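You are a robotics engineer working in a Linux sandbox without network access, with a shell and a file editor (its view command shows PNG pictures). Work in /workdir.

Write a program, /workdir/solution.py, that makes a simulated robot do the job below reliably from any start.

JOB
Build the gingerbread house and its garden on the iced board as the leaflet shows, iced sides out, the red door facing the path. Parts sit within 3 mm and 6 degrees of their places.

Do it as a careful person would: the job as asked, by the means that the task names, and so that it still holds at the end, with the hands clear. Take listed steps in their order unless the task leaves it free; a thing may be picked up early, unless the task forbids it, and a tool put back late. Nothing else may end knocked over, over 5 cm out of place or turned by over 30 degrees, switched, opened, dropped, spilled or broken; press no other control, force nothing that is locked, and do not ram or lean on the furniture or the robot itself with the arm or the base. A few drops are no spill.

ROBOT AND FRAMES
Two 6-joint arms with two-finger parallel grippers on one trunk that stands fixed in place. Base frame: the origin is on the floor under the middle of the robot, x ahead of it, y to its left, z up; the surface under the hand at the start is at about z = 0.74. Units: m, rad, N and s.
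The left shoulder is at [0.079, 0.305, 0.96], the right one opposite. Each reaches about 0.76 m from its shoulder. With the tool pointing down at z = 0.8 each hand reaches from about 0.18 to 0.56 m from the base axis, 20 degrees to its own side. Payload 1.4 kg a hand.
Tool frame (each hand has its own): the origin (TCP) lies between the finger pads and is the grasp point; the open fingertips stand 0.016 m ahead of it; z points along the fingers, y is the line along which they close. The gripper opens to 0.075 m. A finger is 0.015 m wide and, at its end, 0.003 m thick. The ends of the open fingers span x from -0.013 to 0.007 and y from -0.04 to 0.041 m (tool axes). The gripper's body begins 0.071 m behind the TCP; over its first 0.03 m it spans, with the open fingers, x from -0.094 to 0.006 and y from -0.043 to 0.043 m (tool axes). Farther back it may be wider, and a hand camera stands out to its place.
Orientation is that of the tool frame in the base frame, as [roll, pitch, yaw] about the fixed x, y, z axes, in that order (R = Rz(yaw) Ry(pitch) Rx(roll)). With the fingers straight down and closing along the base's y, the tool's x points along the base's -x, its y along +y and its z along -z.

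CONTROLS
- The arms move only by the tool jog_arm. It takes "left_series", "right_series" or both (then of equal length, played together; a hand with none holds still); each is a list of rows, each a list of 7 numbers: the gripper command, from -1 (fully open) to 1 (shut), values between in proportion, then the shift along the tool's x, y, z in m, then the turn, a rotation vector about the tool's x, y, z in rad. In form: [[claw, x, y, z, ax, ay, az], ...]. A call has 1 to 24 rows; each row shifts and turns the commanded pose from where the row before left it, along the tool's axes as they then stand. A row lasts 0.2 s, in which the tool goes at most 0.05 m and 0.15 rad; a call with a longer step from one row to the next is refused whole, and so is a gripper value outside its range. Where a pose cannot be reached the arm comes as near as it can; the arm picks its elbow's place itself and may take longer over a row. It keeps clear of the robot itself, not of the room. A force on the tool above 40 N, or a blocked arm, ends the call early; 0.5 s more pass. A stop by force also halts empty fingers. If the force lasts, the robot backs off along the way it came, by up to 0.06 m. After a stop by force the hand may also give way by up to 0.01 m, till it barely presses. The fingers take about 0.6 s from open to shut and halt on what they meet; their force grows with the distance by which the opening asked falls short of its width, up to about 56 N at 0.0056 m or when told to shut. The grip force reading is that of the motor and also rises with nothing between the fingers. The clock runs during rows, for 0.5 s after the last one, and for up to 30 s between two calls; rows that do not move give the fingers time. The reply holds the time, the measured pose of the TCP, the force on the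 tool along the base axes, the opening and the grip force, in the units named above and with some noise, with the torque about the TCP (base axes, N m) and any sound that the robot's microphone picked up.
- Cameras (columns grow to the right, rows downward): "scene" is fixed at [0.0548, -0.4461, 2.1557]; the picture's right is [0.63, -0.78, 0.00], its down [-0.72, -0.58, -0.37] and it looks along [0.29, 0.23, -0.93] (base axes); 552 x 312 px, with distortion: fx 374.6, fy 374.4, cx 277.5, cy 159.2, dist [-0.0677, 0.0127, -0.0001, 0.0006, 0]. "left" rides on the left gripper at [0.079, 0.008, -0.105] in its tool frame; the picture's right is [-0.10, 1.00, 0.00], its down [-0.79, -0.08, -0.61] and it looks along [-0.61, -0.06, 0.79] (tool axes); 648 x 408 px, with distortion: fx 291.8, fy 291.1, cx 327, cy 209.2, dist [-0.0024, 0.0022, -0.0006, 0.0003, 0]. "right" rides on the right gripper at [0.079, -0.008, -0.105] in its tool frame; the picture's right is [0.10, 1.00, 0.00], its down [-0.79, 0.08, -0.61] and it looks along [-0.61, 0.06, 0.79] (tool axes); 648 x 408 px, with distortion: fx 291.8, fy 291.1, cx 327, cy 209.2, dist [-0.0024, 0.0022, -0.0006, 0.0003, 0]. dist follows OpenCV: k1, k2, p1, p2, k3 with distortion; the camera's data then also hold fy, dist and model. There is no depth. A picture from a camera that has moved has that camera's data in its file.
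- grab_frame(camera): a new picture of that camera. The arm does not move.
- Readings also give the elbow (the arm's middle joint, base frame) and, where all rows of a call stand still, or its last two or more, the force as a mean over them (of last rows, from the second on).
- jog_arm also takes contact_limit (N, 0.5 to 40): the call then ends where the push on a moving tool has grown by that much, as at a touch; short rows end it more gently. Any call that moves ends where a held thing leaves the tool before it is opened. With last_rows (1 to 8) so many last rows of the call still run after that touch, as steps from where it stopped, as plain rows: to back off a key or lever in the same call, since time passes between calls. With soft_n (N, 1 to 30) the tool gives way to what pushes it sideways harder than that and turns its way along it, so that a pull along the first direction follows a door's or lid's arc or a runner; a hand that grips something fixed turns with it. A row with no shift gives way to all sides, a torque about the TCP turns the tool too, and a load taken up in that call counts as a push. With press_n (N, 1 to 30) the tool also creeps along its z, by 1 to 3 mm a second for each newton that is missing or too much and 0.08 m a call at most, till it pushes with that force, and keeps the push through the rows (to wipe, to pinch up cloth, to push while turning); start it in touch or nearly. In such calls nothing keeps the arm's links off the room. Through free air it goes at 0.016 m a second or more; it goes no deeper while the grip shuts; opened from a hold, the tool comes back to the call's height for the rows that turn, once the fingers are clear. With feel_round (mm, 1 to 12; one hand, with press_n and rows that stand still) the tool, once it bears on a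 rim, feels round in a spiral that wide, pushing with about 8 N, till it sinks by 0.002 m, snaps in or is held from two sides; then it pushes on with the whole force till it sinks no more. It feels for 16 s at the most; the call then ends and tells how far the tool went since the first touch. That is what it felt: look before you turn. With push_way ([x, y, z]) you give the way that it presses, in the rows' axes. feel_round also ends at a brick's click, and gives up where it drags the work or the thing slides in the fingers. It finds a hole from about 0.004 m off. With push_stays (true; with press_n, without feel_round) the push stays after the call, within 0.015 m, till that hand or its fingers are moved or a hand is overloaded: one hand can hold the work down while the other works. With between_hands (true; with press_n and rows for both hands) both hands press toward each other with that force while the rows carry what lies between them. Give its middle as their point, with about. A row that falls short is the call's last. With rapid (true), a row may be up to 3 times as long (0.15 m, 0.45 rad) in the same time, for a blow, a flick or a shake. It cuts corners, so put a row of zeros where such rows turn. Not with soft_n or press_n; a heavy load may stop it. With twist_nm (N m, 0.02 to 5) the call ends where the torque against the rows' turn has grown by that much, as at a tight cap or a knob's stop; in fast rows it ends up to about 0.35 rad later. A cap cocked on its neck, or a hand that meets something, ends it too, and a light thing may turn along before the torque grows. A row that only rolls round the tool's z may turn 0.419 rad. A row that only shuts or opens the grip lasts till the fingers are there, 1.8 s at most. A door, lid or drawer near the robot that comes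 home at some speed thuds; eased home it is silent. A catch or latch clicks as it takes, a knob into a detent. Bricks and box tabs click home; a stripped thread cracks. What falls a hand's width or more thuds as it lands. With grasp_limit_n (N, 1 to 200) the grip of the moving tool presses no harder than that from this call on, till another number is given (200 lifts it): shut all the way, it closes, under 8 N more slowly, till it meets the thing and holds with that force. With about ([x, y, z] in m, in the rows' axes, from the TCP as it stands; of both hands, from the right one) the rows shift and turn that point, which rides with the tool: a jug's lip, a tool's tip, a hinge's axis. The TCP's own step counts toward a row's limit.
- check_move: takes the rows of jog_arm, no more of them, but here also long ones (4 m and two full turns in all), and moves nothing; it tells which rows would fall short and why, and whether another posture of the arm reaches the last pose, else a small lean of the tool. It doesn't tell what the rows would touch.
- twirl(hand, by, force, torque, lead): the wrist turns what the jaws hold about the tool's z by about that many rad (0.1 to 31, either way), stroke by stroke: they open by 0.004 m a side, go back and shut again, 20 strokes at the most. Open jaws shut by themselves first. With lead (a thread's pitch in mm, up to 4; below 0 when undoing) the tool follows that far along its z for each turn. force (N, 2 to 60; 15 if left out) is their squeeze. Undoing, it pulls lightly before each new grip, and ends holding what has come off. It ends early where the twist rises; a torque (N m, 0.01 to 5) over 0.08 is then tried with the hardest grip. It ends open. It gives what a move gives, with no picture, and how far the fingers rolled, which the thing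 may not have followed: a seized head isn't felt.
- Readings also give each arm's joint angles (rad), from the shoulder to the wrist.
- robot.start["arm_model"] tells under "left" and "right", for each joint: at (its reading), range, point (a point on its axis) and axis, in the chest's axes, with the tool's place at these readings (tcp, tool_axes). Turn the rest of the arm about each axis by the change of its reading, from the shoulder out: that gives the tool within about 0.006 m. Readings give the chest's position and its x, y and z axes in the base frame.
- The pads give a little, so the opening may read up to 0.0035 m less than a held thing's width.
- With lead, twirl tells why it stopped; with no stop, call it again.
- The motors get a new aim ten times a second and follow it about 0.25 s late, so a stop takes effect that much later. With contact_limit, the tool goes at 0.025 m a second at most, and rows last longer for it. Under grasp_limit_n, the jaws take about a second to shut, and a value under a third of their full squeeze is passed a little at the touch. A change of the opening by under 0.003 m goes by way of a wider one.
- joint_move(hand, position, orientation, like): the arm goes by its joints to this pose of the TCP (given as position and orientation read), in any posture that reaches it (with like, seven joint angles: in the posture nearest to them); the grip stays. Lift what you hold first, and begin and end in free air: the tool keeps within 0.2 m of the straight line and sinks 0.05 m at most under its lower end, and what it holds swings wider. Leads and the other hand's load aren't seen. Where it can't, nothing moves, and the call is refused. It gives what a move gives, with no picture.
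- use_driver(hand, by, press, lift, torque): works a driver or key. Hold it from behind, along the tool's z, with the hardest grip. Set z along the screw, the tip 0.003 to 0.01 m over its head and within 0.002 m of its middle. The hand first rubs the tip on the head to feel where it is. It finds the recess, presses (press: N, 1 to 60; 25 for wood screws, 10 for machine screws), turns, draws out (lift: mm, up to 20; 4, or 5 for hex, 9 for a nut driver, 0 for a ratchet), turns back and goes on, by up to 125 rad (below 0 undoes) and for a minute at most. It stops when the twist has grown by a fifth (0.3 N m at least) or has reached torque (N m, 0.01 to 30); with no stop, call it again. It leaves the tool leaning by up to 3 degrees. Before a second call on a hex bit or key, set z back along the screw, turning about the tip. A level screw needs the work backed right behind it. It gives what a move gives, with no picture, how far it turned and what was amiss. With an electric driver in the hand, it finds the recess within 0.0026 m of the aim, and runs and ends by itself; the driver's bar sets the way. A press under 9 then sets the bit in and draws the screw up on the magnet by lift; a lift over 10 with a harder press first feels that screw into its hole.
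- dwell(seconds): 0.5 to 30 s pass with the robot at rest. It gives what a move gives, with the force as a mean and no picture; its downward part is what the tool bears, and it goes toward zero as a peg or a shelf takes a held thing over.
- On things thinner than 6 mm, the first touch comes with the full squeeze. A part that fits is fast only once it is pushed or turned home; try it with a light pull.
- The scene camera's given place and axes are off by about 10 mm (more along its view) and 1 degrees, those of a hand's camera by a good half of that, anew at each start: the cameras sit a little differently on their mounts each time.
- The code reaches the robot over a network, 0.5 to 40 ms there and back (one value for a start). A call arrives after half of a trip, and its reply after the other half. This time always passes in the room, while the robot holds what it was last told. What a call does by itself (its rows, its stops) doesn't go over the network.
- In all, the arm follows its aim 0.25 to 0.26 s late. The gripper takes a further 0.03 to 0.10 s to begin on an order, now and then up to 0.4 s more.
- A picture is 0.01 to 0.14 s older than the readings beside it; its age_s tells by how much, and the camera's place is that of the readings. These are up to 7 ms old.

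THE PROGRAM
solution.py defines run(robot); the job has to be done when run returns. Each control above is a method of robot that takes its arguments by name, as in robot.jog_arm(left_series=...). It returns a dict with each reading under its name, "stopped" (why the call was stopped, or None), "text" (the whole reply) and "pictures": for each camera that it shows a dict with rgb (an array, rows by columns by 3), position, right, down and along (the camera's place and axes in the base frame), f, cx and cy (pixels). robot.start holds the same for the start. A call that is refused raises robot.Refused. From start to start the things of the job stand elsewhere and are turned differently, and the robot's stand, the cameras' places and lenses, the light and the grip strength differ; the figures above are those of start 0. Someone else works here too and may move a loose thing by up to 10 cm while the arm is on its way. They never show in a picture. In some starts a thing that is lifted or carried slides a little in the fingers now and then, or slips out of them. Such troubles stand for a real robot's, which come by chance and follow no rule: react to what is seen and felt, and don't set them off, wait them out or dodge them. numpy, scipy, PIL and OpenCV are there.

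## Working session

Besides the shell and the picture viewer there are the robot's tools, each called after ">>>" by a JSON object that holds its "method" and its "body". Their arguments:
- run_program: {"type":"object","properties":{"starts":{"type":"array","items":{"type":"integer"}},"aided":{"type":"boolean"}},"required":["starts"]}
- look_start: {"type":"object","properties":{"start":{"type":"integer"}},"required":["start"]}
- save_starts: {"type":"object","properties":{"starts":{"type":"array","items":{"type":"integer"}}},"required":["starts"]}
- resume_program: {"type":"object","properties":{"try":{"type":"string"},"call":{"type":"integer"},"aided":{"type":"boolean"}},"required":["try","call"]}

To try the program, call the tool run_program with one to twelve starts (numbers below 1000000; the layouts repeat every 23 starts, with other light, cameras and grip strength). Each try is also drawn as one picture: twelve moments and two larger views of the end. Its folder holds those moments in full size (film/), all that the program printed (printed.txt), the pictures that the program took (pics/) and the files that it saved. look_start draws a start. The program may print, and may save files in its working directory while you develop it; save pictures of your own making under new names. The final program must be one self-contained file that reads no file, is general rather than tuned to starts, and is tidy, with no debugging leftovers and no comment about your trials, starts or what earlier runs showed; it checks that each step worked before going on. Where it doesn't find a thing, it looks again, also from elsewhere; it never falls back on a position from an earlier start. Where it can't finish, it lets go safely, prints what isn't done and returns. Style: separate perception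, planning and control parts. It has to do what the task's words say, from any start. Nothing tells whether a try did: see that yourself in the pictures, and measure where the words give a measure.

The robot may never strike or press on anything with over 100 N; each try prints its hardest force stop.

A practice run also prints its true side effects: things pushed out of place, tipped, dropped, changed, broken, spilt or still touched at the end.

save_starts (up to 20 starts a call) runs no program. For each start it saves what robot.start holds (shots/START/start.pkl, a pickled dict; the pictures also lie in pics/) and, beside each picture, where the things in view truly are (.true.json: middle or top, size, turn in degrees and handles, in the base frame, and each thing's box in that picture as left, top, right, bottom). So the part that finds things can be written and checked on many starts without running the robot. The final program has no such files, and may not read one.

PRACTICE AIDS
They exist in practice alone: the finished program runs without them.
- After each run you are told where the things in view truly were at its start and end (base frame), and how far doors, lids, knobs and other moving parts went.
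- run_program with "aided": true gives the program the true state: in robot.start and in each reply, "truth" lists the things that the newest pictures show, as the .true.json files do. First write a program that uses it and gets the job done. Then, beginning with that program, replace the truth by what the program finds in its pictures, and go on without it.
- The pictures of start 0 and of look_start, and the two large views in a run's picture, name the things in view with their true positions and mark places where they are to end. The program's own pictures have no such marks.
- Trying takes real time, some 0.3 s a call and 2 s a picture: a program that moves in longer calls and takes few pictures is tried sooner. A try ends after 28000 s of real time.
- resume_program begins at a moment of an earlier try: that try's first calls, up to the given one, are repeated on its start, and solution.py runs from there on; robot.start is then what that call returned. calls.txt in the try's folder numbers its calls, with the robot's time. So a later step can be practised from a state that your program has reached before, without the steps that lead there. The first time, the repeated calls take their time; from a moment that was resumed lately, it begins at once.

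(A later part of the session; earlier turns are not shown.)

```bash
cd /workdir; cat src/80_task.py
```

```text
# ============================================================================
# The task
# ============================================================================

PADS = np.array([(0, 0, 0.012), (0.007, 0, -0.02), (-0.03, 0, -0.02)])
NUDGED = np.array([0.002, 0.002, 0, 0, 0, 0.01])
SHIFTED = 0.004  # a thing that is found this far off calls for a new plan


class Builder:
    def __init__(self, robot):
        self.start = robot.start
        self.world = World(robot.start)
        self.eyes = Eyes(robot, self.world)
        self.planner = Planner(self.world)
        self.drives = {arm: Drive(robot, self.world, arm) for arm in self.world.arms}
        self.poor_posts = []

    # Getting about

    def go(self, arm, posture):
        """Take the arm to a posture; the other one makes way if it must."""
        world, other = self.world, self.world.other(arm)
        in_the_way = arm.boxes(posture).gap(other.boxes()) < 0.02 and not other.held
        path = None if in_the_way else find_path(world, arm, posture)
        if path is None and np.abs(other.joints - REST).max() > 0.1:
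            aside = find_path(world, other, REST)
            if aside is not None:
                self.drives[other].travel(aside)
            path = find_path(world, arm, posture)
        if path is None:
            raise Stuck("no free way for the %s arm" % arm.name)
        self.drives[arm].travel(path)

    def tour(self, spot, distance, arms=None):
        """Yield one view of a spot after another, each from somewhere else."""
        world = self.world
        for arm in arms or sorted(world.arms, key=lambda arm: -arm.side * spot[1]):
            for posture in overviews(world, arm, spot, distance) if arm.held is None else ():
                with contextlib.suppress(Stuck):
                    self.go(arm, posture)
                    if arm.opening < 0.06:
                        self.drives[arm].jaws(FULL_OPENING)
                    yield self.eyes.view(arm)

    # Finding things

    def survey(self):
        """Find the board, the racks and the leaflet, and learn how the arms err."""
        world, eyes = self.world, self.eyes
        overhead = View(self.start["pictures"]["scene"], world.overhead, [])
        for body in [world.board] + world.racks + [world.leaflet]:
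            eyes.find(overhead, body)
        for arm in world.arms:
            eyes.calibrate(arm, arm.sight)
        for arm in world.arms[::-1]:
            self.locate(world.board, [arm])
            for rack in world.racks:
                if rack in world.unknown or rack.pose[1, 3] * arm.side > 0:
                    self.locate(rack)
            self.go(arm, REST)
        if world.leaflet in world.unknown:
            eyes.find(eyes.view(), world.leaflet)

    def locate(self, body, arms=None):
        """Measure the board or a rack with a hand's camera; if it is not there, search for it."""
        world, eyes, members = self.world, self.eyes, self.world.on(body)
        if body not in world.unknown:
            for view in itertools.islice(self.tour(body.middle, 0.3, arms), 2):
                if eyes.match([view], members, members, ROUGH, 0.6, 80) or eyes.find(view, body):
                    return
        for arm in world.arms:
            self.go(arm, REST)
        spots = [(0.5, y, TABLE_Z) for y in (0, 0.33, -0.33)]
        if eyes.find(eyes.view(), body):
            spots.insert(0, body.middle)
        for spot in spots:
            for view in itertools.islice(self.tour(np.array(spot), 0.33), 2):
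                if eyes.find(view, body):
                    return
        raise Stuck("the %s is nowhere to be seen" % body.name)

    def search(self, piece):
        """Find a piece that has fallen or been moved."""
        world, eyes = self.world, self.eyes
        below = np.r_[piece.middle[:2], TABLE_Z]
        for spot in [below] + [np.array((0.45, y, TABLE_Z)) for y in (0, 0.33, -0.33)]:
            for view in itertools.islice(self.tour(spot, 0.28), 3):
                standing_ = [body for body in world.things() if body is not world.leaflet]
                eyes.match([view], standing_, standing_, NORMAL)
                if eyes.find_stray([view], piece):
                    return
        raise Stuck("the %s is nowhere to be seen" % piece.name)

    def sees(self, arm, piece, stages, share=0.5):
        """Measure a piece that is to be taken, along with what it stands on."""
        world, support = self.world, piece.parent
        members = world.on(support) if support else [piece]
        if support in world.racks:
            world.belief.loosen(support, NUDGED)
        return self.eyes.match([self.eyes.view(arm)], members, members, stages, share)

    def watch(self, arm, others, tools):
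        """Post the free hand where it sees the arm's piece at the last of these tool poses."""
        world, piece, watcher = self.world, arm.held, self.world.other(arm)
        keep_out = Boxes.join([arm.boxes()] + [arm.boxes(arm.solve(tool)) for tool in tools])
        with arm.supposed(arm.solve(tools[-1])):
            postures = viewpoint(world, watcher, piece, others, JOINTS[piece.name], keep_out,
                                 0.1 * sharpness(world, arm, piece, others), self.poor_posts)
        for posture in postures[:8]:
            path = find_path(world, watcher, posture)
            if path is not None:
                self.drives[watcher].travel(path)
                if watcher.opening < 0.06:
                    self.drives[watcher].jaws(FULL_OPENING)
                return [arm, watcher]
        return [arm]

    def track(self, piece, cameras, others, stages):
        """Measure a held piece; tell whether it still is in the fingers as it was."""
        before = piece.local
        if not self.eyes.track([self.eyes.view(arm) for arm in cameras], piece, others, stages):
            self.poor_posts.append(cameras[-1].camera.pose[:3, 3])
            raise Stuck("the %s cannot be made out in the fingers" % piece.name)
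        return misfit(inverse(before), inverse(piece.local), PADS) < SHIFTED

    # Taking and passing

    def close_in(self, arm, piece, grasp, look):
        """From the stand-off, bring the open fingers round a piece and grip it."""
        drive = self.drives[arm]
        if not look(NORMAL):
            raise Stuck("the %s hand does not see the %s" % (arm.name, piece.name))
        drive.settle(piece.pose @ grasp.poses @ shift(z=-STAND_OFF), PADS, 0.002, 2)
        drive.glide(piece.pose @ grasp.poses @ shift(z=-0.003))
        if look(FINE):
            drive.settle(piece.pose @ grasp.poses, PADS, 0.0012)
            if drive.pinch(grasp.widths):
                return
            drive.jaws(grasp.openings)
        drive.glide(arm.tool.pose @ shift(z=-STAND_OFF))
        raise Stuck("the %s hand missed the %s" % (arm.name, piece.name))

    def hold(self, arm, piece, grasp):
        """The fingers have centred the piece between them."""
        aside = offset(grasp.poses, inverse(piece.pose) @ arm.tool.pose) * (1, 0, 1, 0, 1, 0)
        piece.parent, piece.local = arm.tool, inverse(grasp.poses @ nudge(aside))
        arm.held, arm.width = piece, float(grasp.widths)
        self.world.belief.doubt(piece, IN_HAND, arm.tool.pose)

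    def let_go(self, arm):
        drive, arm.held = self.drives[arm], None
        drive.jaws(arm.width + LEEWAY)
        drive.glide(arm.tool.pose @ shift(z=-STAND_OFF), free=False)

    def approach(self, arm, piece, grasp):
        """Go to the stand-off by way of a look-out; tell whether the piece still is where it was."""
        world, support, was = self.world, piece.parent, piece.pose
        self.go(arm, look_out(world, arm, was @ grasp.poses @ shift(z=-STAND_OFF), support or piece))
        self.drives[arm].prepare(grasp.openings)
        if not self.sees(arm, piece, NORMAL, 0.62) and support in world.racks:
            self.locate(support)
            self.drives[arm].prepare(grasp.openings)
        if misfit(was, piece.pose, piece.shape.corners) > 2 * SHIFTED:
            return False
        self.go(arm, arm.solve(piece.pose @ grasp.poses @ shift(z=-STAND_OFF)))
        return True

    def take(self, arm, piece, grasp):
        drive, way_out = self.drives[arm], self.planner.way_out(piece)
        if self.approach(arm, piece, grasp):
            self.close_in(arm, piece, grasp, lambda stages: self.sees(arm, piece, stages))
            self.hold(arm, piece, grasp)
            lifted = shifts(way_out) @ arm.tool.pose
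            drive.glide(lifted, pace=0.006, free=False)
            drive.settle(lifted, PADS, 0.006, 2)

    def hand_over(self, giver, grasp):
        piece, taker, eyes = giver.held, self.world.other(giver), self.eyes
        fingers = taker.fingers + giver.fingers
        postures = self.planner.meeting(giver, grasp)
        if not postures:
            raise Stuck("the hands cannot meet")
        self.go(giver, postures[0])
        if not self.track(piece, self.watch(giver, giver.fingers, [giver.tool.pose])[::-1][:1], fingers, NORMAL):
            return

        def look(stages):
            before = piece.local
            return (eyes.track([eyes.view(taker), eyes.view(giver)], piece, fingers, stages)
                    and misfit(inverse(before), inverse(piece.local), PADS) < SHIFTED)

        self.drives[taker].prepare(grasp.openings)
        self.go(taker, taker.solve(piece.pose @ grasp.poses @ shift(z=-STAND_OFF - 0.01)))
        self.close_in(taker, piece, grasp, look)
        self.hold(taker, piece, grasp)
        self.let_go(giver)

    # Putting in place

    def insert(self, arm, place, seat):
        """Bring the held piece over its place and try it lightly, again and again, until it sinks in."""
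        world, drive, piece = self.world, self.drives[arm], arm.held
        board, built = world.board, world.on(world.board)

        def tool_at(height, aside=0.0):
            return board.pose @ shifts(place.way * height + aside) @ seat @ inverse(piece.local)

        def misses():
            joints = JOINTS[piece.name]
            return apply(inverse(board.pose) @ piece.pose, joints) - apply(seat, joints)

        def height():
            return (misses() @ place.way).mean()

        def back_out(by):
            drive.glide(shifts(board.pose[:3, :3] @ place.way * 0.004) @ arm.tool.pose,
                        tool_at(height() + by), pace=0.007)

        hovers = arm.solve(np.array([tool_at(place.depth + gap) for gap in (0.04, 0.03, 0.02, 0.012)]))
        self.go(arm, hovers[np.argmax(np.minimum(margin(hovers), 0.05)
                                      + np.minimum(arm.boxes(hovers).gap(world.obstacles()), 0.005))])
        cameras = self.watch(arm, built, [tool_at(0), tool_at(0) @ shift(z=-STAND_OFF), tool_at(place.mouth)])
        if not self.track(piece, cameras, built, NORMAL):
            return
        drive.glide(tool_at(height()), tool_at(place.mouth + HOVER + 0.002), pace=0.006)
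        steady, aside, blocks = self.track(piece, cameras, built, FINE), np.zeros(3), 0
        while steady and blocks < 30:
            self.note("hover", misses())
            level = height()
            aim = max(min(level, place.mouth + 0.004) - 0.011, -0.003)
            drive.glide(tool_at(level, aside), tool_at(aim, aside), pace=0.004, free=False)
            self.note("peck", misses())
            blocked = height() > aim + 0.0045
            if height() < 0.003 or blocked and blocks % 2:
                steady = self.track(piece, cameras, built, FINE)
                self.note("seen", misses())
            if height() < 0.0016 + 0.0001 * min(blocks, 14):
                return self.release(arm, place, seat, cameras)
            if height() > aim + 0.0045:
                blocks += 1
                aside = np.clip(aside - 0.5 * (misses().mean(axis=0) - place.way * height()), -0.002, 0.002)
                back_out(HOVER)
            else:
                aside = 0 * aside
        back_out(place.depth + 2 * HOVER - height())
        if steady:
            self.poor_posts.append(cameras[-1].camera.pose[:3, 3])
            raise Stuck("the %s does not go in" % place.name)

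    def release(self, arm, place, seat, cameras):
        piece = arm.held
        piece.attach(self.world.board)
        place.piece = piece
        self.let_go(arm)
        self.world.belief.doubt(piece, 2 * SEATED)
        self.check([self.eyes.view(camera) for camera in cameras])
        self.note("placed", apply(piece.local, JOINTS[piece.name]) - apply(seat, JOINTS[piece.name]))

    def check(self, views):
        """Measure all that is built, and free each place whose piece is not in it."""
        world = self.world
        fit = self.eyes.fit(views, world.on(world.board), NORMAL)
        count, found = fit.agreement([world.board])
        if count < 80 or found < 0.5:
            return
        fit.accept()
        for place in world.places:
            if place.piece is not None:
                count, found = fit.agreement([place.piece])
                if count >= 60 and found < 0.33:
                    world.lose(place.piece)
                elif not place.holds(place.piece):
                    place.piece = None

    def note(self, word, misses):
        pass

    # The order of things

    def plan(self, place):
        """The cheapest route for a piece to this place, from where things are now."""
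        world, planner = self.world, self.planner
        for arm in world.arms:
            if arm.held:
                return planner.route(arm.held, place, [(arm, Grasps([inverse(arm.held.local)], [arm.width], [0.0]))])
        placed = [other.piece for other in world.places]
        free = [piece for piece in world.pieces if piece.name == place.kind and piece not in placed]
        free = [piece for piece in free if piece.parent not in world.racks] or free
        return min((planner.route(piece, place, [(arm, planner.takes(arm, piece)) for arm in world.arms])
                    for piece in free), key=lambda route: route.cost)

    def advance(self, place):
        """Do the next thing that brings a piece nearer to this place."""
        world = self.world
        for body in [world.board] + world.racks + world.pieces:
            if body in world.unknown:
                return self.search(body) if body in world.pieces else self.locate(body)
        route = self.route = self.plan(place)
        if not np.isfinite(route.cost):
            raise Stuck("no way to bring the %s to its place" % place.name)
        arm, grasp = route.holds[0]
        try:
            if arm.held is None:
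                self.take(arm, route.piece, grasp)
            elif len(route.holds) > 1:
                grasp = route.holds[1][1]
                self.hand_over(arm, grasp)
            else:
                self.insert(arm, place, self.planner.leaves(arm, place, Grasps([grasp.poses], [arm.width], [0.0]))[1][0])
        except Stuck:
            self.planner.shun(route.piece, grasp)
            raise

    def recover(self):
        """After a mishap, settle which hand holds what."""
        world = self.world
        for arm in world.arms:
            piece, other = arm.held, world.other(arm)
            if piece and arm.squeeze < HOLDING:
                arm.held = None
                if other.held is piece:
                    piece.attach(other.tool)
                else:
                    world.lose(piece)
        for arm in world.arms:
            if arm.held and arm.held.parent is not arm.tool:
                self.let_go(arm)

    def next_place(self):
        held = [arm.held.name for arm in self.world.arms if arm.held]
        return next((place for place in self.world.places
                     if place.piece is None and (not held or place.kind in held)), None)

    def inspect(self):
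        """Look the finished work over from both sides."""
        for arm in self.world.arms:
            for view in itertools.islice(self.tour(self.world.board.middle, 0.28, [arm]), 1):
                self.check([view])
            self.go(arm, REST)

    def build(self):
        mishaps = collections.Counter()
        self.survey()
        for _ in range(150):
            place = self.next_place()
            try:
                if place is not None:
                    self.advance(place)
                else:
                    self.inspect()
                    if self.next_place() is None:
                        return
            except Stuck as mishap:
                print("Trying again: %s." % mishap)
                mishaps[place] += 1
                self.recover()
                if mishaps[place] > 6:
                    return
```

```bash
cd /workdir; cat src/10_geometry.py src/20_shape.py src/30_kit.py
```

```text
import collections
import contextlib
import copy
import functools
import heapq
import itertools
import types

import cv2
import numpy as np
from scipy.spatial.transform import Rotation

# ============================================================================
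# Geometry
# ============================================================================

MM = 1e-3
DEG = np.pi / 180
TABLE_Z = 0.74


def rot(vector):
    """Rotation matrix of a rotation vector."""
    return cv2.Rodrigues(np.asarray(vector, float))[0]


def rot_vector(matrix):
    return Rotation.from_matrix(matrix).as_rotvec()


def frame(position=(0, 0, 0), rotation=None):
    pose = np.eye(4)
    pose[:3, 3] = position
    if rotation is not None:
        pose[:3, :3] = rotation
    return pose


def shift(x=0.0, y=0.0, z=0.0):
    return frame((x, y, z))


def turn(x=0.0, y=0.0, z=0.0):
    return frame(rotation=rot((x, y, z)))


def shifts(vectors):
    """A stack of poses that only shift."""
    poses = np.tile(np.eye(4), np.shape(vectors)[:-1] + (1, 1))
    poses[..., :3, 3] = vectors
    return poses


def turns(axis, angles):
    """A stack of poses that only turn, about axis 0, 1 or 2."""
    poses = np.tile(np.eye(4), np.shape(angles) + (1, 1))
    i, j = (axis + 1) % 3, (axis + 2) % 3
    poses[..., i, i] = poses[..., j, j] = np.cos(angles)
    poses[..., j, i] = np.sin(angles)
    poses[..., i, j] = -poses[..., j, i]
    return poses


def inverse(pose):
    return np.linalg.inv(pose)


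def apply(pose, points):
    return np.asarray(points) @ pose[:3, :3].T + pose[:3, 3]


def nudge(step):
    """Pose of a six-vector: shift, then rotation vector."""
    return frame(step[:3], rot(step[3:]))


def nudges(steps):
    poses = shifts(steps[:, :3])
    poses[:, :3, :3] = Rotation.from_rotvec(steps[:, 3:]).as_matrix()
    return poses


def offset(a, b):
    """Six-vector that leads from pose a to pose b, in the axes of a."""
    step = inverse(a) @ b
    return np.r_[step[:3, 3], rot_vector(step[:3, :3])]


def between(a, b, count):
    """Poses in even steps from a to b, without a itself."""
    step = offset(a, b)
    return np.array([a @ nudge(step * k / count) for k in range(1, count + 1)])


def orthonormal(matrix):
    u, _, vt = np.linalg.svd(matrix)
    return u @ vt


def heading(pose):
    return np.arctan2(pose[1, 0], pose[0, 0])


def norm(vector):
    return float(np.linalg.norm(vector))


def misfit(pose, other, spots):
    """How far apart two poses put the same spots, at the most."""
    return np.linalg.norm(apply(pose, spots) - apply(other, spots), axis=-1).max()


class Boxes:
    """Oriented boxes; leading axes of the poses stand for alternatives."""

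    def __init__(self, poses, halves):
        self.poses, self.halves = poses, halves

    def at(self, poses):
        return Boxes(np.asarray(poses)[..., None, :, :] @ self.poses, self.halves)

    @staticmethod
    def join(parts):
        return Boxes(np.concatenate([part.poses for part in parts], axis=-3),
                     np.concatenate([part.halves for part in parts]))

    def gap(self, fixed, horizon=0.04):
        """For each alternative, a lower bound on its distance from the fixed boxes."""
        poses = self.poses.reshape(-1, len(self.halves), 4, 4)
        into = inverse(fixed.poses)
        gaps = np.full(len(poses), horizon)
        for first in range(0, len(poses), 200):
            part = poses[first:first + 200]
            centres = (part[..., 3] @ into[:, :3].reshape(-1, 4).T).reshape(part.shape[:2] + (-1, 3))
            outside = np.maximum(np.abs(centres) - fixed.halves, 0)
            reach = (np.linalg.norm(self.halves, axis=1) + horizon)[:, None]
            case, own, other = np.nonzero(np.einsum("...i,...i", outside, outside) < reach ** 2)
            np.minimum.at(gaps, first + case, separation(
                centres[case, own, other], into[other, :3, :3] @ part[case, own, :3, :3],
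                self.halves[own], fixed.halves[other], horizon))
        return gaps.reshape(self.poses.shape[:-3])


def separation(centres, axes, halves, fixed_halves, horizon):
    """Widest gap along any separating axis, between boxes and boxes at the origin."""
    sizes = np.abs(axes)
    gaps = np.maximum(
        np.abs(centres) - fixed_halves - np.einsum("nij,nj->ni", sizes, halves),
        np.abs(np.einsum("nij,ni->nj", axes, centres)) - halves
        - np.einsum("nij,ni->nj", sizes, fixed_halves)).max(axis=1, initial=-1)
    near = gaps < horizon
    axes = axes[near]
    ways = np.cross(np.eye(3)[None, :, None], axes.transpose(0, 2, 1)[:, None]).reshape(-1, 9, 3)
    ways /= np.maximum(np.linalg.norm(ways, axis=2, keepdims=True), 1e-9)
    skew = (np.abs(ways @ centres[near, :, None]) - np.abs(ways) @ fixed_halves[near, :, None]
            - np.abs(ways @ axes) @ halves[near, :, None])
    skew[np.abs(ways).sum(axis=2) < 0.5] = -1
    gaps[near] = np.maximum(gaps[near], skew[..., 0].max(axis=1, initial=-1))
    return gaps

# ============================================================================
# Shapes: faceted models, given in millimetres
# ============================================================================

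PAINT = {  # colour under full light, RGB
    "dough": (165, 95, 52), "icing": (215, 202, 190), "red": (165, 38, 34),
    "green": (66, 112, 52), "yellow": (205, 155, 48), "blue": (85, 125, 170),
    "pane": (228, 175, 55), "snow": (232, 228, 224), "hole": (35, 25, 22),
    "button": (140, 100, 85), "slate": (62, 62, 68), "wood": (195, 150, 105),
    "slot": (70, 50, 35), "metal": (72, 72, 72), "table": (120, 155, 136), "hidden": (90, 90, 90)}


def rectangle(x0, y0, x1, y1):
    return np.array([(x0, y0), (x1, y0), (x1, y1), (x0, y1)], float)


def arc(x, y, rx, ry=None, start=0, stop=360, count=10):
    closed = stop - start == 360
    angle = np.linspace(start, stop, count, endpoint=not closed) * DEG
    return np.c_[x + rx * np.cos(angle), y + (ry or rx) * np.sin(angle)]


def ribbon(line, width):
    """Outline of a stroke along a polyline."""
    line = np.asarray(line, float)
    steps = np.diff(line, axis=0)
    steps /= np.linalg.norm(steps, axis=1, keepdims=True)
    along = (np.r_[steps[:1], steps] + np.r_[steps, steps[-1:]]) / 2
    along /= np.sum(along ** 2, axis=1, keepdims=True)
    side = along[:, ::-1] * (width / 2, -width / 2)
    return np.r_[line + side, (line - side)[::-1]]


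def mirrored(half):
    """Full outline from its right half, listed from bottom to top."""
    half = np.asarray(half, float)
    return np.r_[half, (half[half[:, 0] > 0] * (-1, 1))[::-1]]


def anticlockwise(loop):
    loop = np.asarray(loop, float)
    ahead = np.roll(loop, -1, axis=0)
    area = np.sum(loop[:, 0] * ahead[:, 1] - loop[:, 1] * ahead[:, 0])
    return loop if area > 0 else loop[::-1]


def inset(loop, by):
    loop = anticlockwise(loop)
    return ribbon(np.r_[loop[-1:], loop, loop[:1]], 2 * by)[-2:len(loop) + 2:-1]


def cut(polygon, level, sign):
    """The part of a polygon whose last coordinate lies to one side of a level."""
    kept = []
    for a, b in zip(polygon, np.roll(polygon, -1, axis=0)):
        over_a, over_b = sign * (a[-1] - level), sign * (b[-1] - level)
        if over_a >= 0:
            kept.append(a)
        if over_a * over_b < 0:
            kept.append(a + (b - a) * over_a / (over_a - over_b))
    return np.array(kept)


class Shape:
    """Flat faces for drawing, and convex blocks for keeping clear."""

    def __init__(self):
        self.faces = []
        self.blocks = []
        self.loops = []

    def face(self, loops, paint):
        """A face; its first loop runs anticlockwise seen from outside."""
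        self.faces.append(([np.asarray(loop, float) * MM for loop in loops], paint))

    def loft(self, rings, paint, caps=True):
        """Skin over rings of points; paint may depend on ring and corner."""
        for level, (low, high) in enumerate(zip(rings, rings[1:])):
            for i in range(len(low)):
                j = (i + 1) % len(low)
                colour = paint(level, i) if callable(paint) else paint
                self.face([[low[i], low[j], high[j], high[i]]], colour)
        if caps:
            colour = paint(0, 0) if callable(paint) else paint
            self.face([rings[0][::-1]], colour)
            self.face([rings[-1]], colour)

    def box(self, low, high, paint, solid=True):
        outline = rectangle(low[0], low[1], high[0], high[1])
        self.loft([lying(outline, low[2]), lying(outline, high[2])], paint)
        if solid:
            self.block(low, high)

    def block(self, low, high, lean=0.0):
        """A box to keep clear of, leaning about the y axis."""
        low, high = np.array(low) * MM, np.array(high) * MM
        self.blocks.append((turn(y=lean) @ frame((low + high) / 2), (high - low) / 2))

    def panel(self, outline, holes=()):
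        """A biscuit that stands in the x-z plane; its iced side faces -y."""
        self.loops = loops = [anticlockwise(outline)] + [anticlockwise(h)[::-1] for h in holes]
        for loop in loops:
            self.loft([standing(loop, THICK / 2), standing(loop, -THICK / 2)], "dough", caps=False)
        self.face([standing(loop, -THICK / 2) for loop in loops], "dough")
        self.face([standing(loop, THICK / 2)[::-1] for loop in loops], "dough")

    def ice(self, outline, paint, height=0.4):
        """A flat patch of icing on a biscuit."""
        self.face([standing(anticlockwise(outline), -THICK / 2 - height)], paint)

    def pipe(self, line, width, height, paint="icing"):
        """A raised line of icing on a biscuit."""
        count = len(line)
        foot = standing(ribbon(line, width), -THICK / 2)
        crest = standing(ribbon(line, 0.55 * width), -THICK / 2 - height)
        rings = [(foot[-1 - i], crest[-1 - i], crest[i], foot[i]) for i in range(count)]
        for near, far in zip(rings, rings[1:]):
            for i in range(3):
                self.face([[near[i], near[i + 1], far[i + 1], far[i]]], paint)

    def sweet(self, x, z, paint, radius, height):
        """A round sweet on a biscuit."""
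        self.loft([standing(arc(x, z, r * radius, count=8), -THICK / 2 - h * height)
                   for r, h in ((1.03, 0), (0.9, 0.55), (0.5, 0.95))], paint)

    def candy(self, centres, sides, radius, phase):
        """A red and white twisted rod along a line in the x-z plane."""
        angle = np.linspace(0, 2 * np.pi, 13)
        steps = np.linalg.norm(np.diff(centres, axis=0), axis=1)
        grid = []
        for centre, side, run in zip(centres, sides, np.r_[0, np.cumsum(steps)]):
            ring = np.outer(np.cos(angle), side) + np.outer(np.sin(angle), (0, 1, 0))
            grid.append(np.c_[centre + 1.012 * radius * ring, (run + phase) / STRIPE - 2 * angle / np.pi])
        for low, high in zip(grid, grid[1:]):
            for i in range(12):
                quad = np.array([low[i], low[i + 1], high[i + 1], high[i]])
                for band in range(int(np.floor(quad[:, 3].min())), int(np.ceil(quad[:, 3].max()))):
                    strip = cut(cut(quad, band, 1), band + 1, -1)
                    if len(strip) > 2:
                        self.face([strip[:, :3]], "red" if band % 2 else "icing")
        self.face([grid[0][:0:-1, :3]], "icing")
        self.face([grid[-1][1:, :3]], "icing")

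    def finish(self):
        """Pack the faces into arrays."""
        starts, ends, owners, normals, centres = [], [], [], [], []
        for index, (loops, _) in enumerate(self.faces):
            for loop in loops:
                starts.append(loop)
                ends.append(np.roll(loop, -1, axis=0))
                owners.append(np.full(len(loop), index))
            normal = np.cross(loops[0], np.roll(loops[0], -1, axis=0)).sum(axis=0)
            normals.append(normal / (norm(normal) + 1e-15))
            centres.append(loops[0].mean(axis=0))
        self.starts, self.ends = np.concatenate(starts), np.concatenate(ends)
        self.owners = np.concatenate(owners)
        self.normals, self.centres = np.array(normals), np.array(centres)
        self.boxes = Boxes(*map(np.array, zip(*self.blocks)))
        self.corners = np.array(list(itertools.product(*zip(self.starts.min(axis=0), self.starts.max(axis=0)))))
        self.middle = self.corners.mean(axis=0)
        self.paints = np.array([list(PAINT).index(paint) for _, paint in self.faces])
        return self


def lying(outline, z):
    return np.c_[outline, np.full(len(outline), float(z))]


def standing(outline, y):
    return np.c_[outline[:, 0], np.full(len(outline), float(y)), outline[:, 1]]


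class Body:
    """A thing in a tree of poses."""

    def __init__(self, name, shape=None, parent=None, local=None):
        self.name, self.shape, self.parent = name, shape, parent
        self.local = np.eye(4) if local is None else local

    @property
    def pose(self):
        return self.local if self.parent is None else self.parent.pose @ self.local

    @property
    def middle(self):
        return apply(self.pose, self.shape.middle)

    def put(self, pose):
        self.local = pose if self.parent is None else inverse(self.parent.pose) @ pose

    def rides_on(self, other):
        return self is other or (self.parent is not None and self.parent.rides_on(other))

    def move(self, step):
        self.local = self.local @ nudge(step)

    def attach(self, parent):
        """Hang the body on another parent without moving it."""
        pose = self.pose
        self.parent = parent
        self.put(pose)



# ============================================================================
# The kit: its pieces, their places in the racks and on the board
# ============================================================================
# A piece stands in its x-z plane with its iced side towards -y. The board's and
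# the racks' frames lie in the middle of their tops, x to the right, y away.

THICK = 6.7
STRIPE = 9.19
TENON = 11.3
APEX = 107.8
SWEET = (2.37, 2.2)
BOARD_Z, RACK_Z = 0.765, 0.758


def slab(shape, x0, z0, x1, z1, lean=0.0):
    shape.block((x0, -THICK / 2, z0), (x1, THICK / 2, z1), lean * DEG)


def gable_shape(door):
    def on_slope(run, rise):
        return (run + rise) * 0.5 ** 0.5, APEX + (rise - run) * 0.5 ** 0.5

    shape = Shape()
    shape.panel(mirrored([
        (25, -TENON), (25, 0), (57.8, 0), (57.8, APEX - 57.8), (47.1, APEX - 47.1), (47.1, 28.8),
        (37.5, 28.8), (37.5, APEX - 37.5), on_slope(37.15, 0), on_slope(37.15, 6), on_slope(35.9, 11.5),
        on_slope(25.3, 11.5), on_slope(24.05, 6), on_slope(24.05, 0), (0, APEX)]))
    shape.pipe([(-31.4, 69.3), (0, 100.5), (31.4, 69.3)], 1.6, 1.6)
    if door:
        doorway = np.r_[[(13, 3.5)], arc(0, 29.9, 13, None, 0, 180, 9), [(-13, 3.5)]]
        shape.ice(doorway, "red")
        shape.pipe(doorway, 2.1, 1.6)
        shape.pipe(arc(0, 68.35, 9.05, None, 0, 359.9, 13), 3.2, 1.9, "green")
        for k, paint in enumerate(("red", "green", "yellow", "red")):
            for side in (-1, 1):
                shape.sweet(side * 23.5, 10 + 11.9 * k, paint, *SWEET)
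        shape.sweet(7.05, 19.3, "yellow", 2, 2.2)
    else:
        shape.ice(arc(0, 48.05, 16.1, count=18), "pane")
        for line in (arc(0, 48.05, 16.1, None, 0, 359.9, 19),
                     [(-16.1, 48.05), (16.1, 48.05)], [(0, 31.95), (0, 64.15)]):
            shape.pipe(line, 2.1, 1.6)
        for k in range(-2, 3):
            shape.sweet(12.1 * k, 13.7, "icing", *SWEET)
    slab(shape, -57.8, 0, 57.8, 28.8)
    slab(shape, -37.5, 28.8, 37.5, APEX - 37.5)
    peak = APEX * 0.5 ** 0.5
    slab(shape, -peak, peak - 53, 53 - peak, peak, 45)
    slab(shape, 24 - peak, peak, 37.2 - peak, peak + 11.5, 45)
    slab(shape, peak - 37.2, peak, peak - 24, peak + 11.5, -45)
    slab(shape, -57.8, 28.8, -47.1, 60)
    slab(shape, 47.1, 28.8, 57.8, 60)
    slab(shape, -25, -TENON, 25, 0)
    return shape.finish()


def wall_shape():
    shape = Shape()
    shape.panel(mirrored([(35.6, 0), (35.6, 31.5), (44.9, 31.5), (44.9, 0), (55.9, 0), (55.9, 58)]))
    for x in (-16.15, 16.15):
        shape.ice(rectangle(x - 8.9, 18.2, x + 8.9, 37.8), "pane")
        for k in (-1, 0, 1):
            shape.pipe([(x + 8.9 * k, 17.5), (x + 8.9 * k, 38.5)], 2.1, 1.6)
            shape.pipe([(x - 9.6, 28 + 9.8 * k), (x + 9.6, 28 + 9.8 * k)], 2.1, 1.6)
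    slab(shape, -55.9, 0, 55.9, 58)
    return shape.finish()


def roof_shape():
    shape = Shape()
    shape.panel(rectangle(-62, 0, 62, 88), [rectangle(35.2 * k, 49.2, 45.3 * k, 65.6) for k in (-1, 1)])
    for z, paint, count in ((79.7, "green", 6), (62.55, "red", 3), (44.5, "yellow", 6),
                            (29.6, "green", 6), (15.2, "red", 6)):
        for x in 19.16 * (np.arange(count) - (count - 1) / 2):
            shape.pipe(arc(x, z, 9.85, 10.0, 180, 360, 7), 1.6, 1.6)
            shape.sweet(x, z - 2.2, paint, *SWEET)
    slab(shape, -62, 0, 62, 88)
    return shape.finish()


def tree_shape(crown, paint, sweets, sweet_paints):
    shape = Shape()
    height = crown[-1][1]
    shape.panel(mirrored([(8, -TENON), (8, 0)] + crown[:-1] + [(1.45, height)]))
    shape.ice(inset(mirrored(crown[:-1] + [(0, height + 2.4)]), 1.6), paint)
    for (x, z), sweet_paint in zip(sweets, itertools.cycle(sweet_paints)):
        shape.sweet(x, z, sweet_paint, *SWEET)
    for (wide, low), (_, high) in zip(crown[::2], crown[1::2]):
        slab(shape, -wide, low, wide, (low + high) / 2)
        slab(shape, -0.7 * wide, (low + high) / 2, 0.7 * wide, high)
    slab(shape, -8, -TENON, 8, 0)
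    return shape.finish()


def fence_shape():
    shape = Shape()
    shape.panel(mirrored([(18, -TENON), (18, 0), (30, 0), (30, 24.6), (22.5, 32.35),
                          (15, 24.6), (7.5, 32.35), (0, 24.6)]))
    for z in (8.7, 19.8):
        shape.pipe([(-27.2, z), (27.2, z)], 1.6, 1.6)
    for k in (-3, -1, 1, 3):
        shape.pipe([(7.55 * k, 3.7), (7.55 * k, 28.5)], 2.1, 1.6)
    slab(shape, -30, 0, 30, 32.4)
    slab(shape, -18, -TENON, 18, 0)
    return shape.finish()


def cane_shape():
    shape = Shape()
    angle = np.r_[0, np.linspace(0, np.pi, 9), np.pi]
    sides = np.c_[np.cos(angle), 0 * angle, -np.sin(angle)]
    hubs = np.c_[np.full(11, 10.06), np.zeros(11), np.r_[-12, np.full(9, 52.1), 50.2]]
    shape.candy(hubs - 10.06 * sides, sides, 3.85, 16.3)
    shape.block((-3.9, -3.9, -12), (3.9, 3.9, 50))
    shape.block((-3.9, -3.9, 50), (24, 3.9, 66))
    return shape.finish()


def stick_shape():
    shape = Shape()
    shape.candy(np.array([(-60, 0, 0), (60, 0, 0)]), [(0, 0, -1)] * 2, 5.4, 17.2)
    shape.block((-60, -5.4, -5.4), (60, 5.4, 5.4))
    return shape.finish()


def socket(kind, x, y):
    """Outline of the hole that a piece stands in."""
    if kind == "cane":
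        return arc(x, y, 4.2, count=14)
    half = {"gable": 25.8, "wall": 56.5, "roof": 62.6, "tree": 8.5, "fence": 18.6}[kind.split()[-1]]
    return rectangle(x - half, y - 3.85, x + half, y + 3.85)


def board_shape():
    shape = Shape()
    shape.box((-137, -122, -25), (137, 122, -13), "slate")
    shape.loft([lying(rectangle(i - 125, i - 110, 125 - i, 110 - i), z)
                for i, z in ((0, -13), (0, -1.55), (1.55, 0))], "snow")
    shape.block((-125, -110, -13), (125, 110, 0))
    for place in leaflet_steps():
        if place.kind not in ("wall", "roof", "stick"):
            shape.face([lying(socket(place.kind, *place.pose[:2, 3] / MM), 0.05)], "hole")
    for k in range(6):
        shape.face([lying(arc(3 * (-1) ** k, -21 - 15.57 * k, 5.8, count=14), 0.4)], "button")
    return shape.finish()


def rack_shape(name):
    shape, half_length = Shape(), 145 if name == "panel rack" else 120
    shape.box((-half_length, -75, -18), (half_length, 75, 0), "wood")
    for kind, seat in RACKS[name]:
        if kind != "stick":
            shape.face([lying(socket(kind, *seat[:2, 3] / MM), 0.05)], "slot")
    return shape.finish()


def leaflet_shape():
    shape = Shape()
    shape.box((-200, -1, 0), (200, 1, 286), "snow", solid=False)
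    shape.block((-210, -5, 0), (210, 40, 296))
    return shape.finish()


def at(x, y, z=0.0, yaw=0.0):
    return shift(x * MM, y * MM, z * MM) @ turn(z=yaw * DEG)


def roof_place(side):
    return at(0, 35.55, APEX, 90 * side) @ turn(x=-45 * DEG) @ at(0, -THICK / 2, -88)


SHAPES = {
    "door gable": gable_shape(True), "window gable": gable_shape(False),
    "wall": wall_shape(), "roof": roof_shape(), "stick": stick_shape(),
    "cane": cane_shape(), "fence": fence_shape(),
    "tall tree": tree_shape(
        [(26.4, 0), (10.3, 29.1), (20.1, 29.1), (6, 54.1), (13.2, 54.1), (0, 78.4)], "green",
        [(0, 60.5), (5.8, 40.8), (-6.7, 36), (0, 23.5), (10.6, 11.6), (-11.9, 9.5)], ("yellow", "red")),
    "small tree": tree_shape(
        [(20.7, 0), (8.3, 21.4), (15.9, 21.4), (4.9, 40), (10.4, 40), (0, 57.8)], "icing",
        [(0, 45.3), (4.7, 30.9), (-5.4, 27.3), (0, 18.2), (8.5, 9.3), (-9.7, 7.5)], ("blue",))}

JOINTS = {kind: np.array(spots) * MM for kind, spots in {  # where a piece meets the others
    "door gable": [(-25, 0, -TENON), (25, 0, -TENON)], "window gable": [(-25, 0, -TENON), (25, 0, -TENON)],
    "wall": [(-40, 0, 15), (40, 0, 15)], "roof": [(-40, 0, 57), (40, 0, 57)],
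    "stick": [(-50, 0, 0), (50, 0, 0)], "cane": [(0, 0, -12)], "fence": [(-18, 0, -TENON), (18, 0, -TENON)],
    "tall tree": [(-8, 0, -TENON), (8, 0, -TENON)], "small tree": [(-8, 0, -TENON), (8, 0, -TENON)]}.items()}

RACKS = {
    "panel rack": [
        ("door gable", at(-71.4, 54.2, 0.5)), ("window gable", at(71.4, 54.2, 0.5)),
        ("roof", at(-71.4, 0, -11.5)), ("roof", at(71.4, 0, -11.5)),
        ("wall", at(-71.4, -54.2, -12)), ("wall", at(71.4, -54.2, -12))],
    "garden rack": [
        ("tall tree", at(-77.5, 2.3)), ("small tree", at(-3.5, 2.3)),
        ("fence", at(-79.8, -51.8, 0.5)), ("fence", at(-1.4, -51.8, 0.5)),
        ("cane", at(52.7, -52, -1.3) @ turn(y=0.05)), ("cane", at(62.7, 2, -1.3) @ turn(y=0.05)),
        ("stick", at(0, 52.4, 13.6))]}


class Place:
    """Where a piece goes on the board, and the straight way by which it gets there."""

    def __init__(self, name, kind, pose, way=(0, 0, 1), depth=TENON, mouth=None):
        self.name, self.kind, self.pose = name, kind, pose
        self.way = np.array(way) / norm(way)
        self.depth = depth * MM  # this far back along its way, the piece is clear of all
        self.mouth = (mouth or depth) * MM  # and from here on it is guided
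        self.piece = None

    def poses(self):
        """All poses of the piece that look alike."""
        if self.kind != "stick":
            return self.pose[None]
        return np.array([self.pose @ turn(z=flip) @ turn(x=roll * DEG)
                         for flip in (0, np.pi) for roll in range(0, 360, 15)])

    def distance(self, piece):
        """How far the middle of a piece on the board is from where it belongs."""
        return misfit(piece.local, self.pose, piece.shape.middle)

    def holds(self, piece):
        turned = norm(offset(self.pose, piece.local)[3:])
        if self.kind == "stick":
            turned = np.arccos(min(abs(self.pose[:3, 0] @ piece.local[:3, 0]), 1))
        return self.distance(piece) < 0.003 and turned < 6 * DEG


def leaflet_steps():
    return [
        Place("back gable", "window gable", at(0, 75.8, 0, 180)),
        Place("front gable", "door gable", at(0, -4.7)),
        Place("left wall", "wall", at(-42.25, 35.55, 0, -90), depth=71, mouth=29.5),
        Place("right wall", "wall", at(42.25, 35.55, 0, 90), depth=71, mouth=29.5),
        Place("left roof", "roof", roof_place(-1), (-1, 0, 1)),
        Place("right roof", "roof", roof_place(1), (1, 0, 1)),
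        Place("ridge", "stick", at(0, 35.55, 117, 90), depth=3),
        Place("left cane", "cane", at(-34.25, -54.05, 0, 180)),
        Place("right cane", "cane", at(34.25, -54.05)),
        Place("left tree", "tall tree", at(-88.6, -45)),
        Place("right tree", "small tree", at(88.6, -45)),
        Place("left fence", "fence", at(-58.25, -92.3)),
        Place("right fence", "fence", at(58.25, -92.3))]


def finger_shape(side):
    """A finger in the tool's axes; the inside of its tip lies at y = 0."""
    shape = Shape()
    z = np.array([-43.4, -31.4, -13.3, 16.0])
    front, back = np.full(4, 7.0), np.array([-68.2, -51.1, -35.5, -7.2])
    inner, outer = (16 - z) * 0.057, np.array([20.7, 15.9, 8.05, 2.45])
    a, b, c, d = (np.c_[x, side * y, z] for x, y in
                  ((front, inner), (front, outer), (back, outer), (back, inner)))
    faces = [np.r_[b, a[::-1]], np.r_[a, d[::-1]], [a[-1], b[-1], c[-1], d[-1]]]
    faces += [[p[i], p[i + 1], q[i + 1], q[i]] for p, q in ((c, b), (d, c)) for i in range(3)]
    for face in faces:
        shape.face([np.array(face)[::side]], "metal")

    def span(x0, x1, y0, y1, z0, z1):
        return (x0, min(side * y0, side * y1), z0), (x1, max(side * y0, side * y1), z1)

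    shape.box(*span(-94, 8, 1, 27, -69, -42.5), "hidden")
    shape.box(*span(-94, 8, -34, 28, -77, -68), "hidden", solid=False)
    shape.block(*span(-7, 7, 0, 5, 2, 16))
    shape.block(*span(-20, 7, 1, 8.5, -14, 2))
    shape.block(*span(-35, 7, 2, 14, -28, -14))
    shape.block(*span(-52, 7, 2, 20, -43, -28))
    shape.block(*span(-17, -3, 0.5, 8, -35, 6.5), 44 * DEG)
    shape.block(*span(-13, 3, 2, 20, -85, -35), 48 * DEG)
    return shape.finish()


def palm_shape():
    """The gripper's body, its motor and its camera."""
    shape = Shape()
    shape.box((-94, -48, -101), (7, 48, -75), "hidden")
    shape.box((-75, -31, -205), (-13, 31, -101), "hidden")
    shape.box((-13, -14, -135), (68, 14, -105), "hidden")
    shape.box((68, -22, -132), (100, 22, -98), "hidden")
    return shape.finish()


def hidden_box(low, high):
    shape = Shape()
    shape.box(low, high, "hidden")
    return shape.finish()
```

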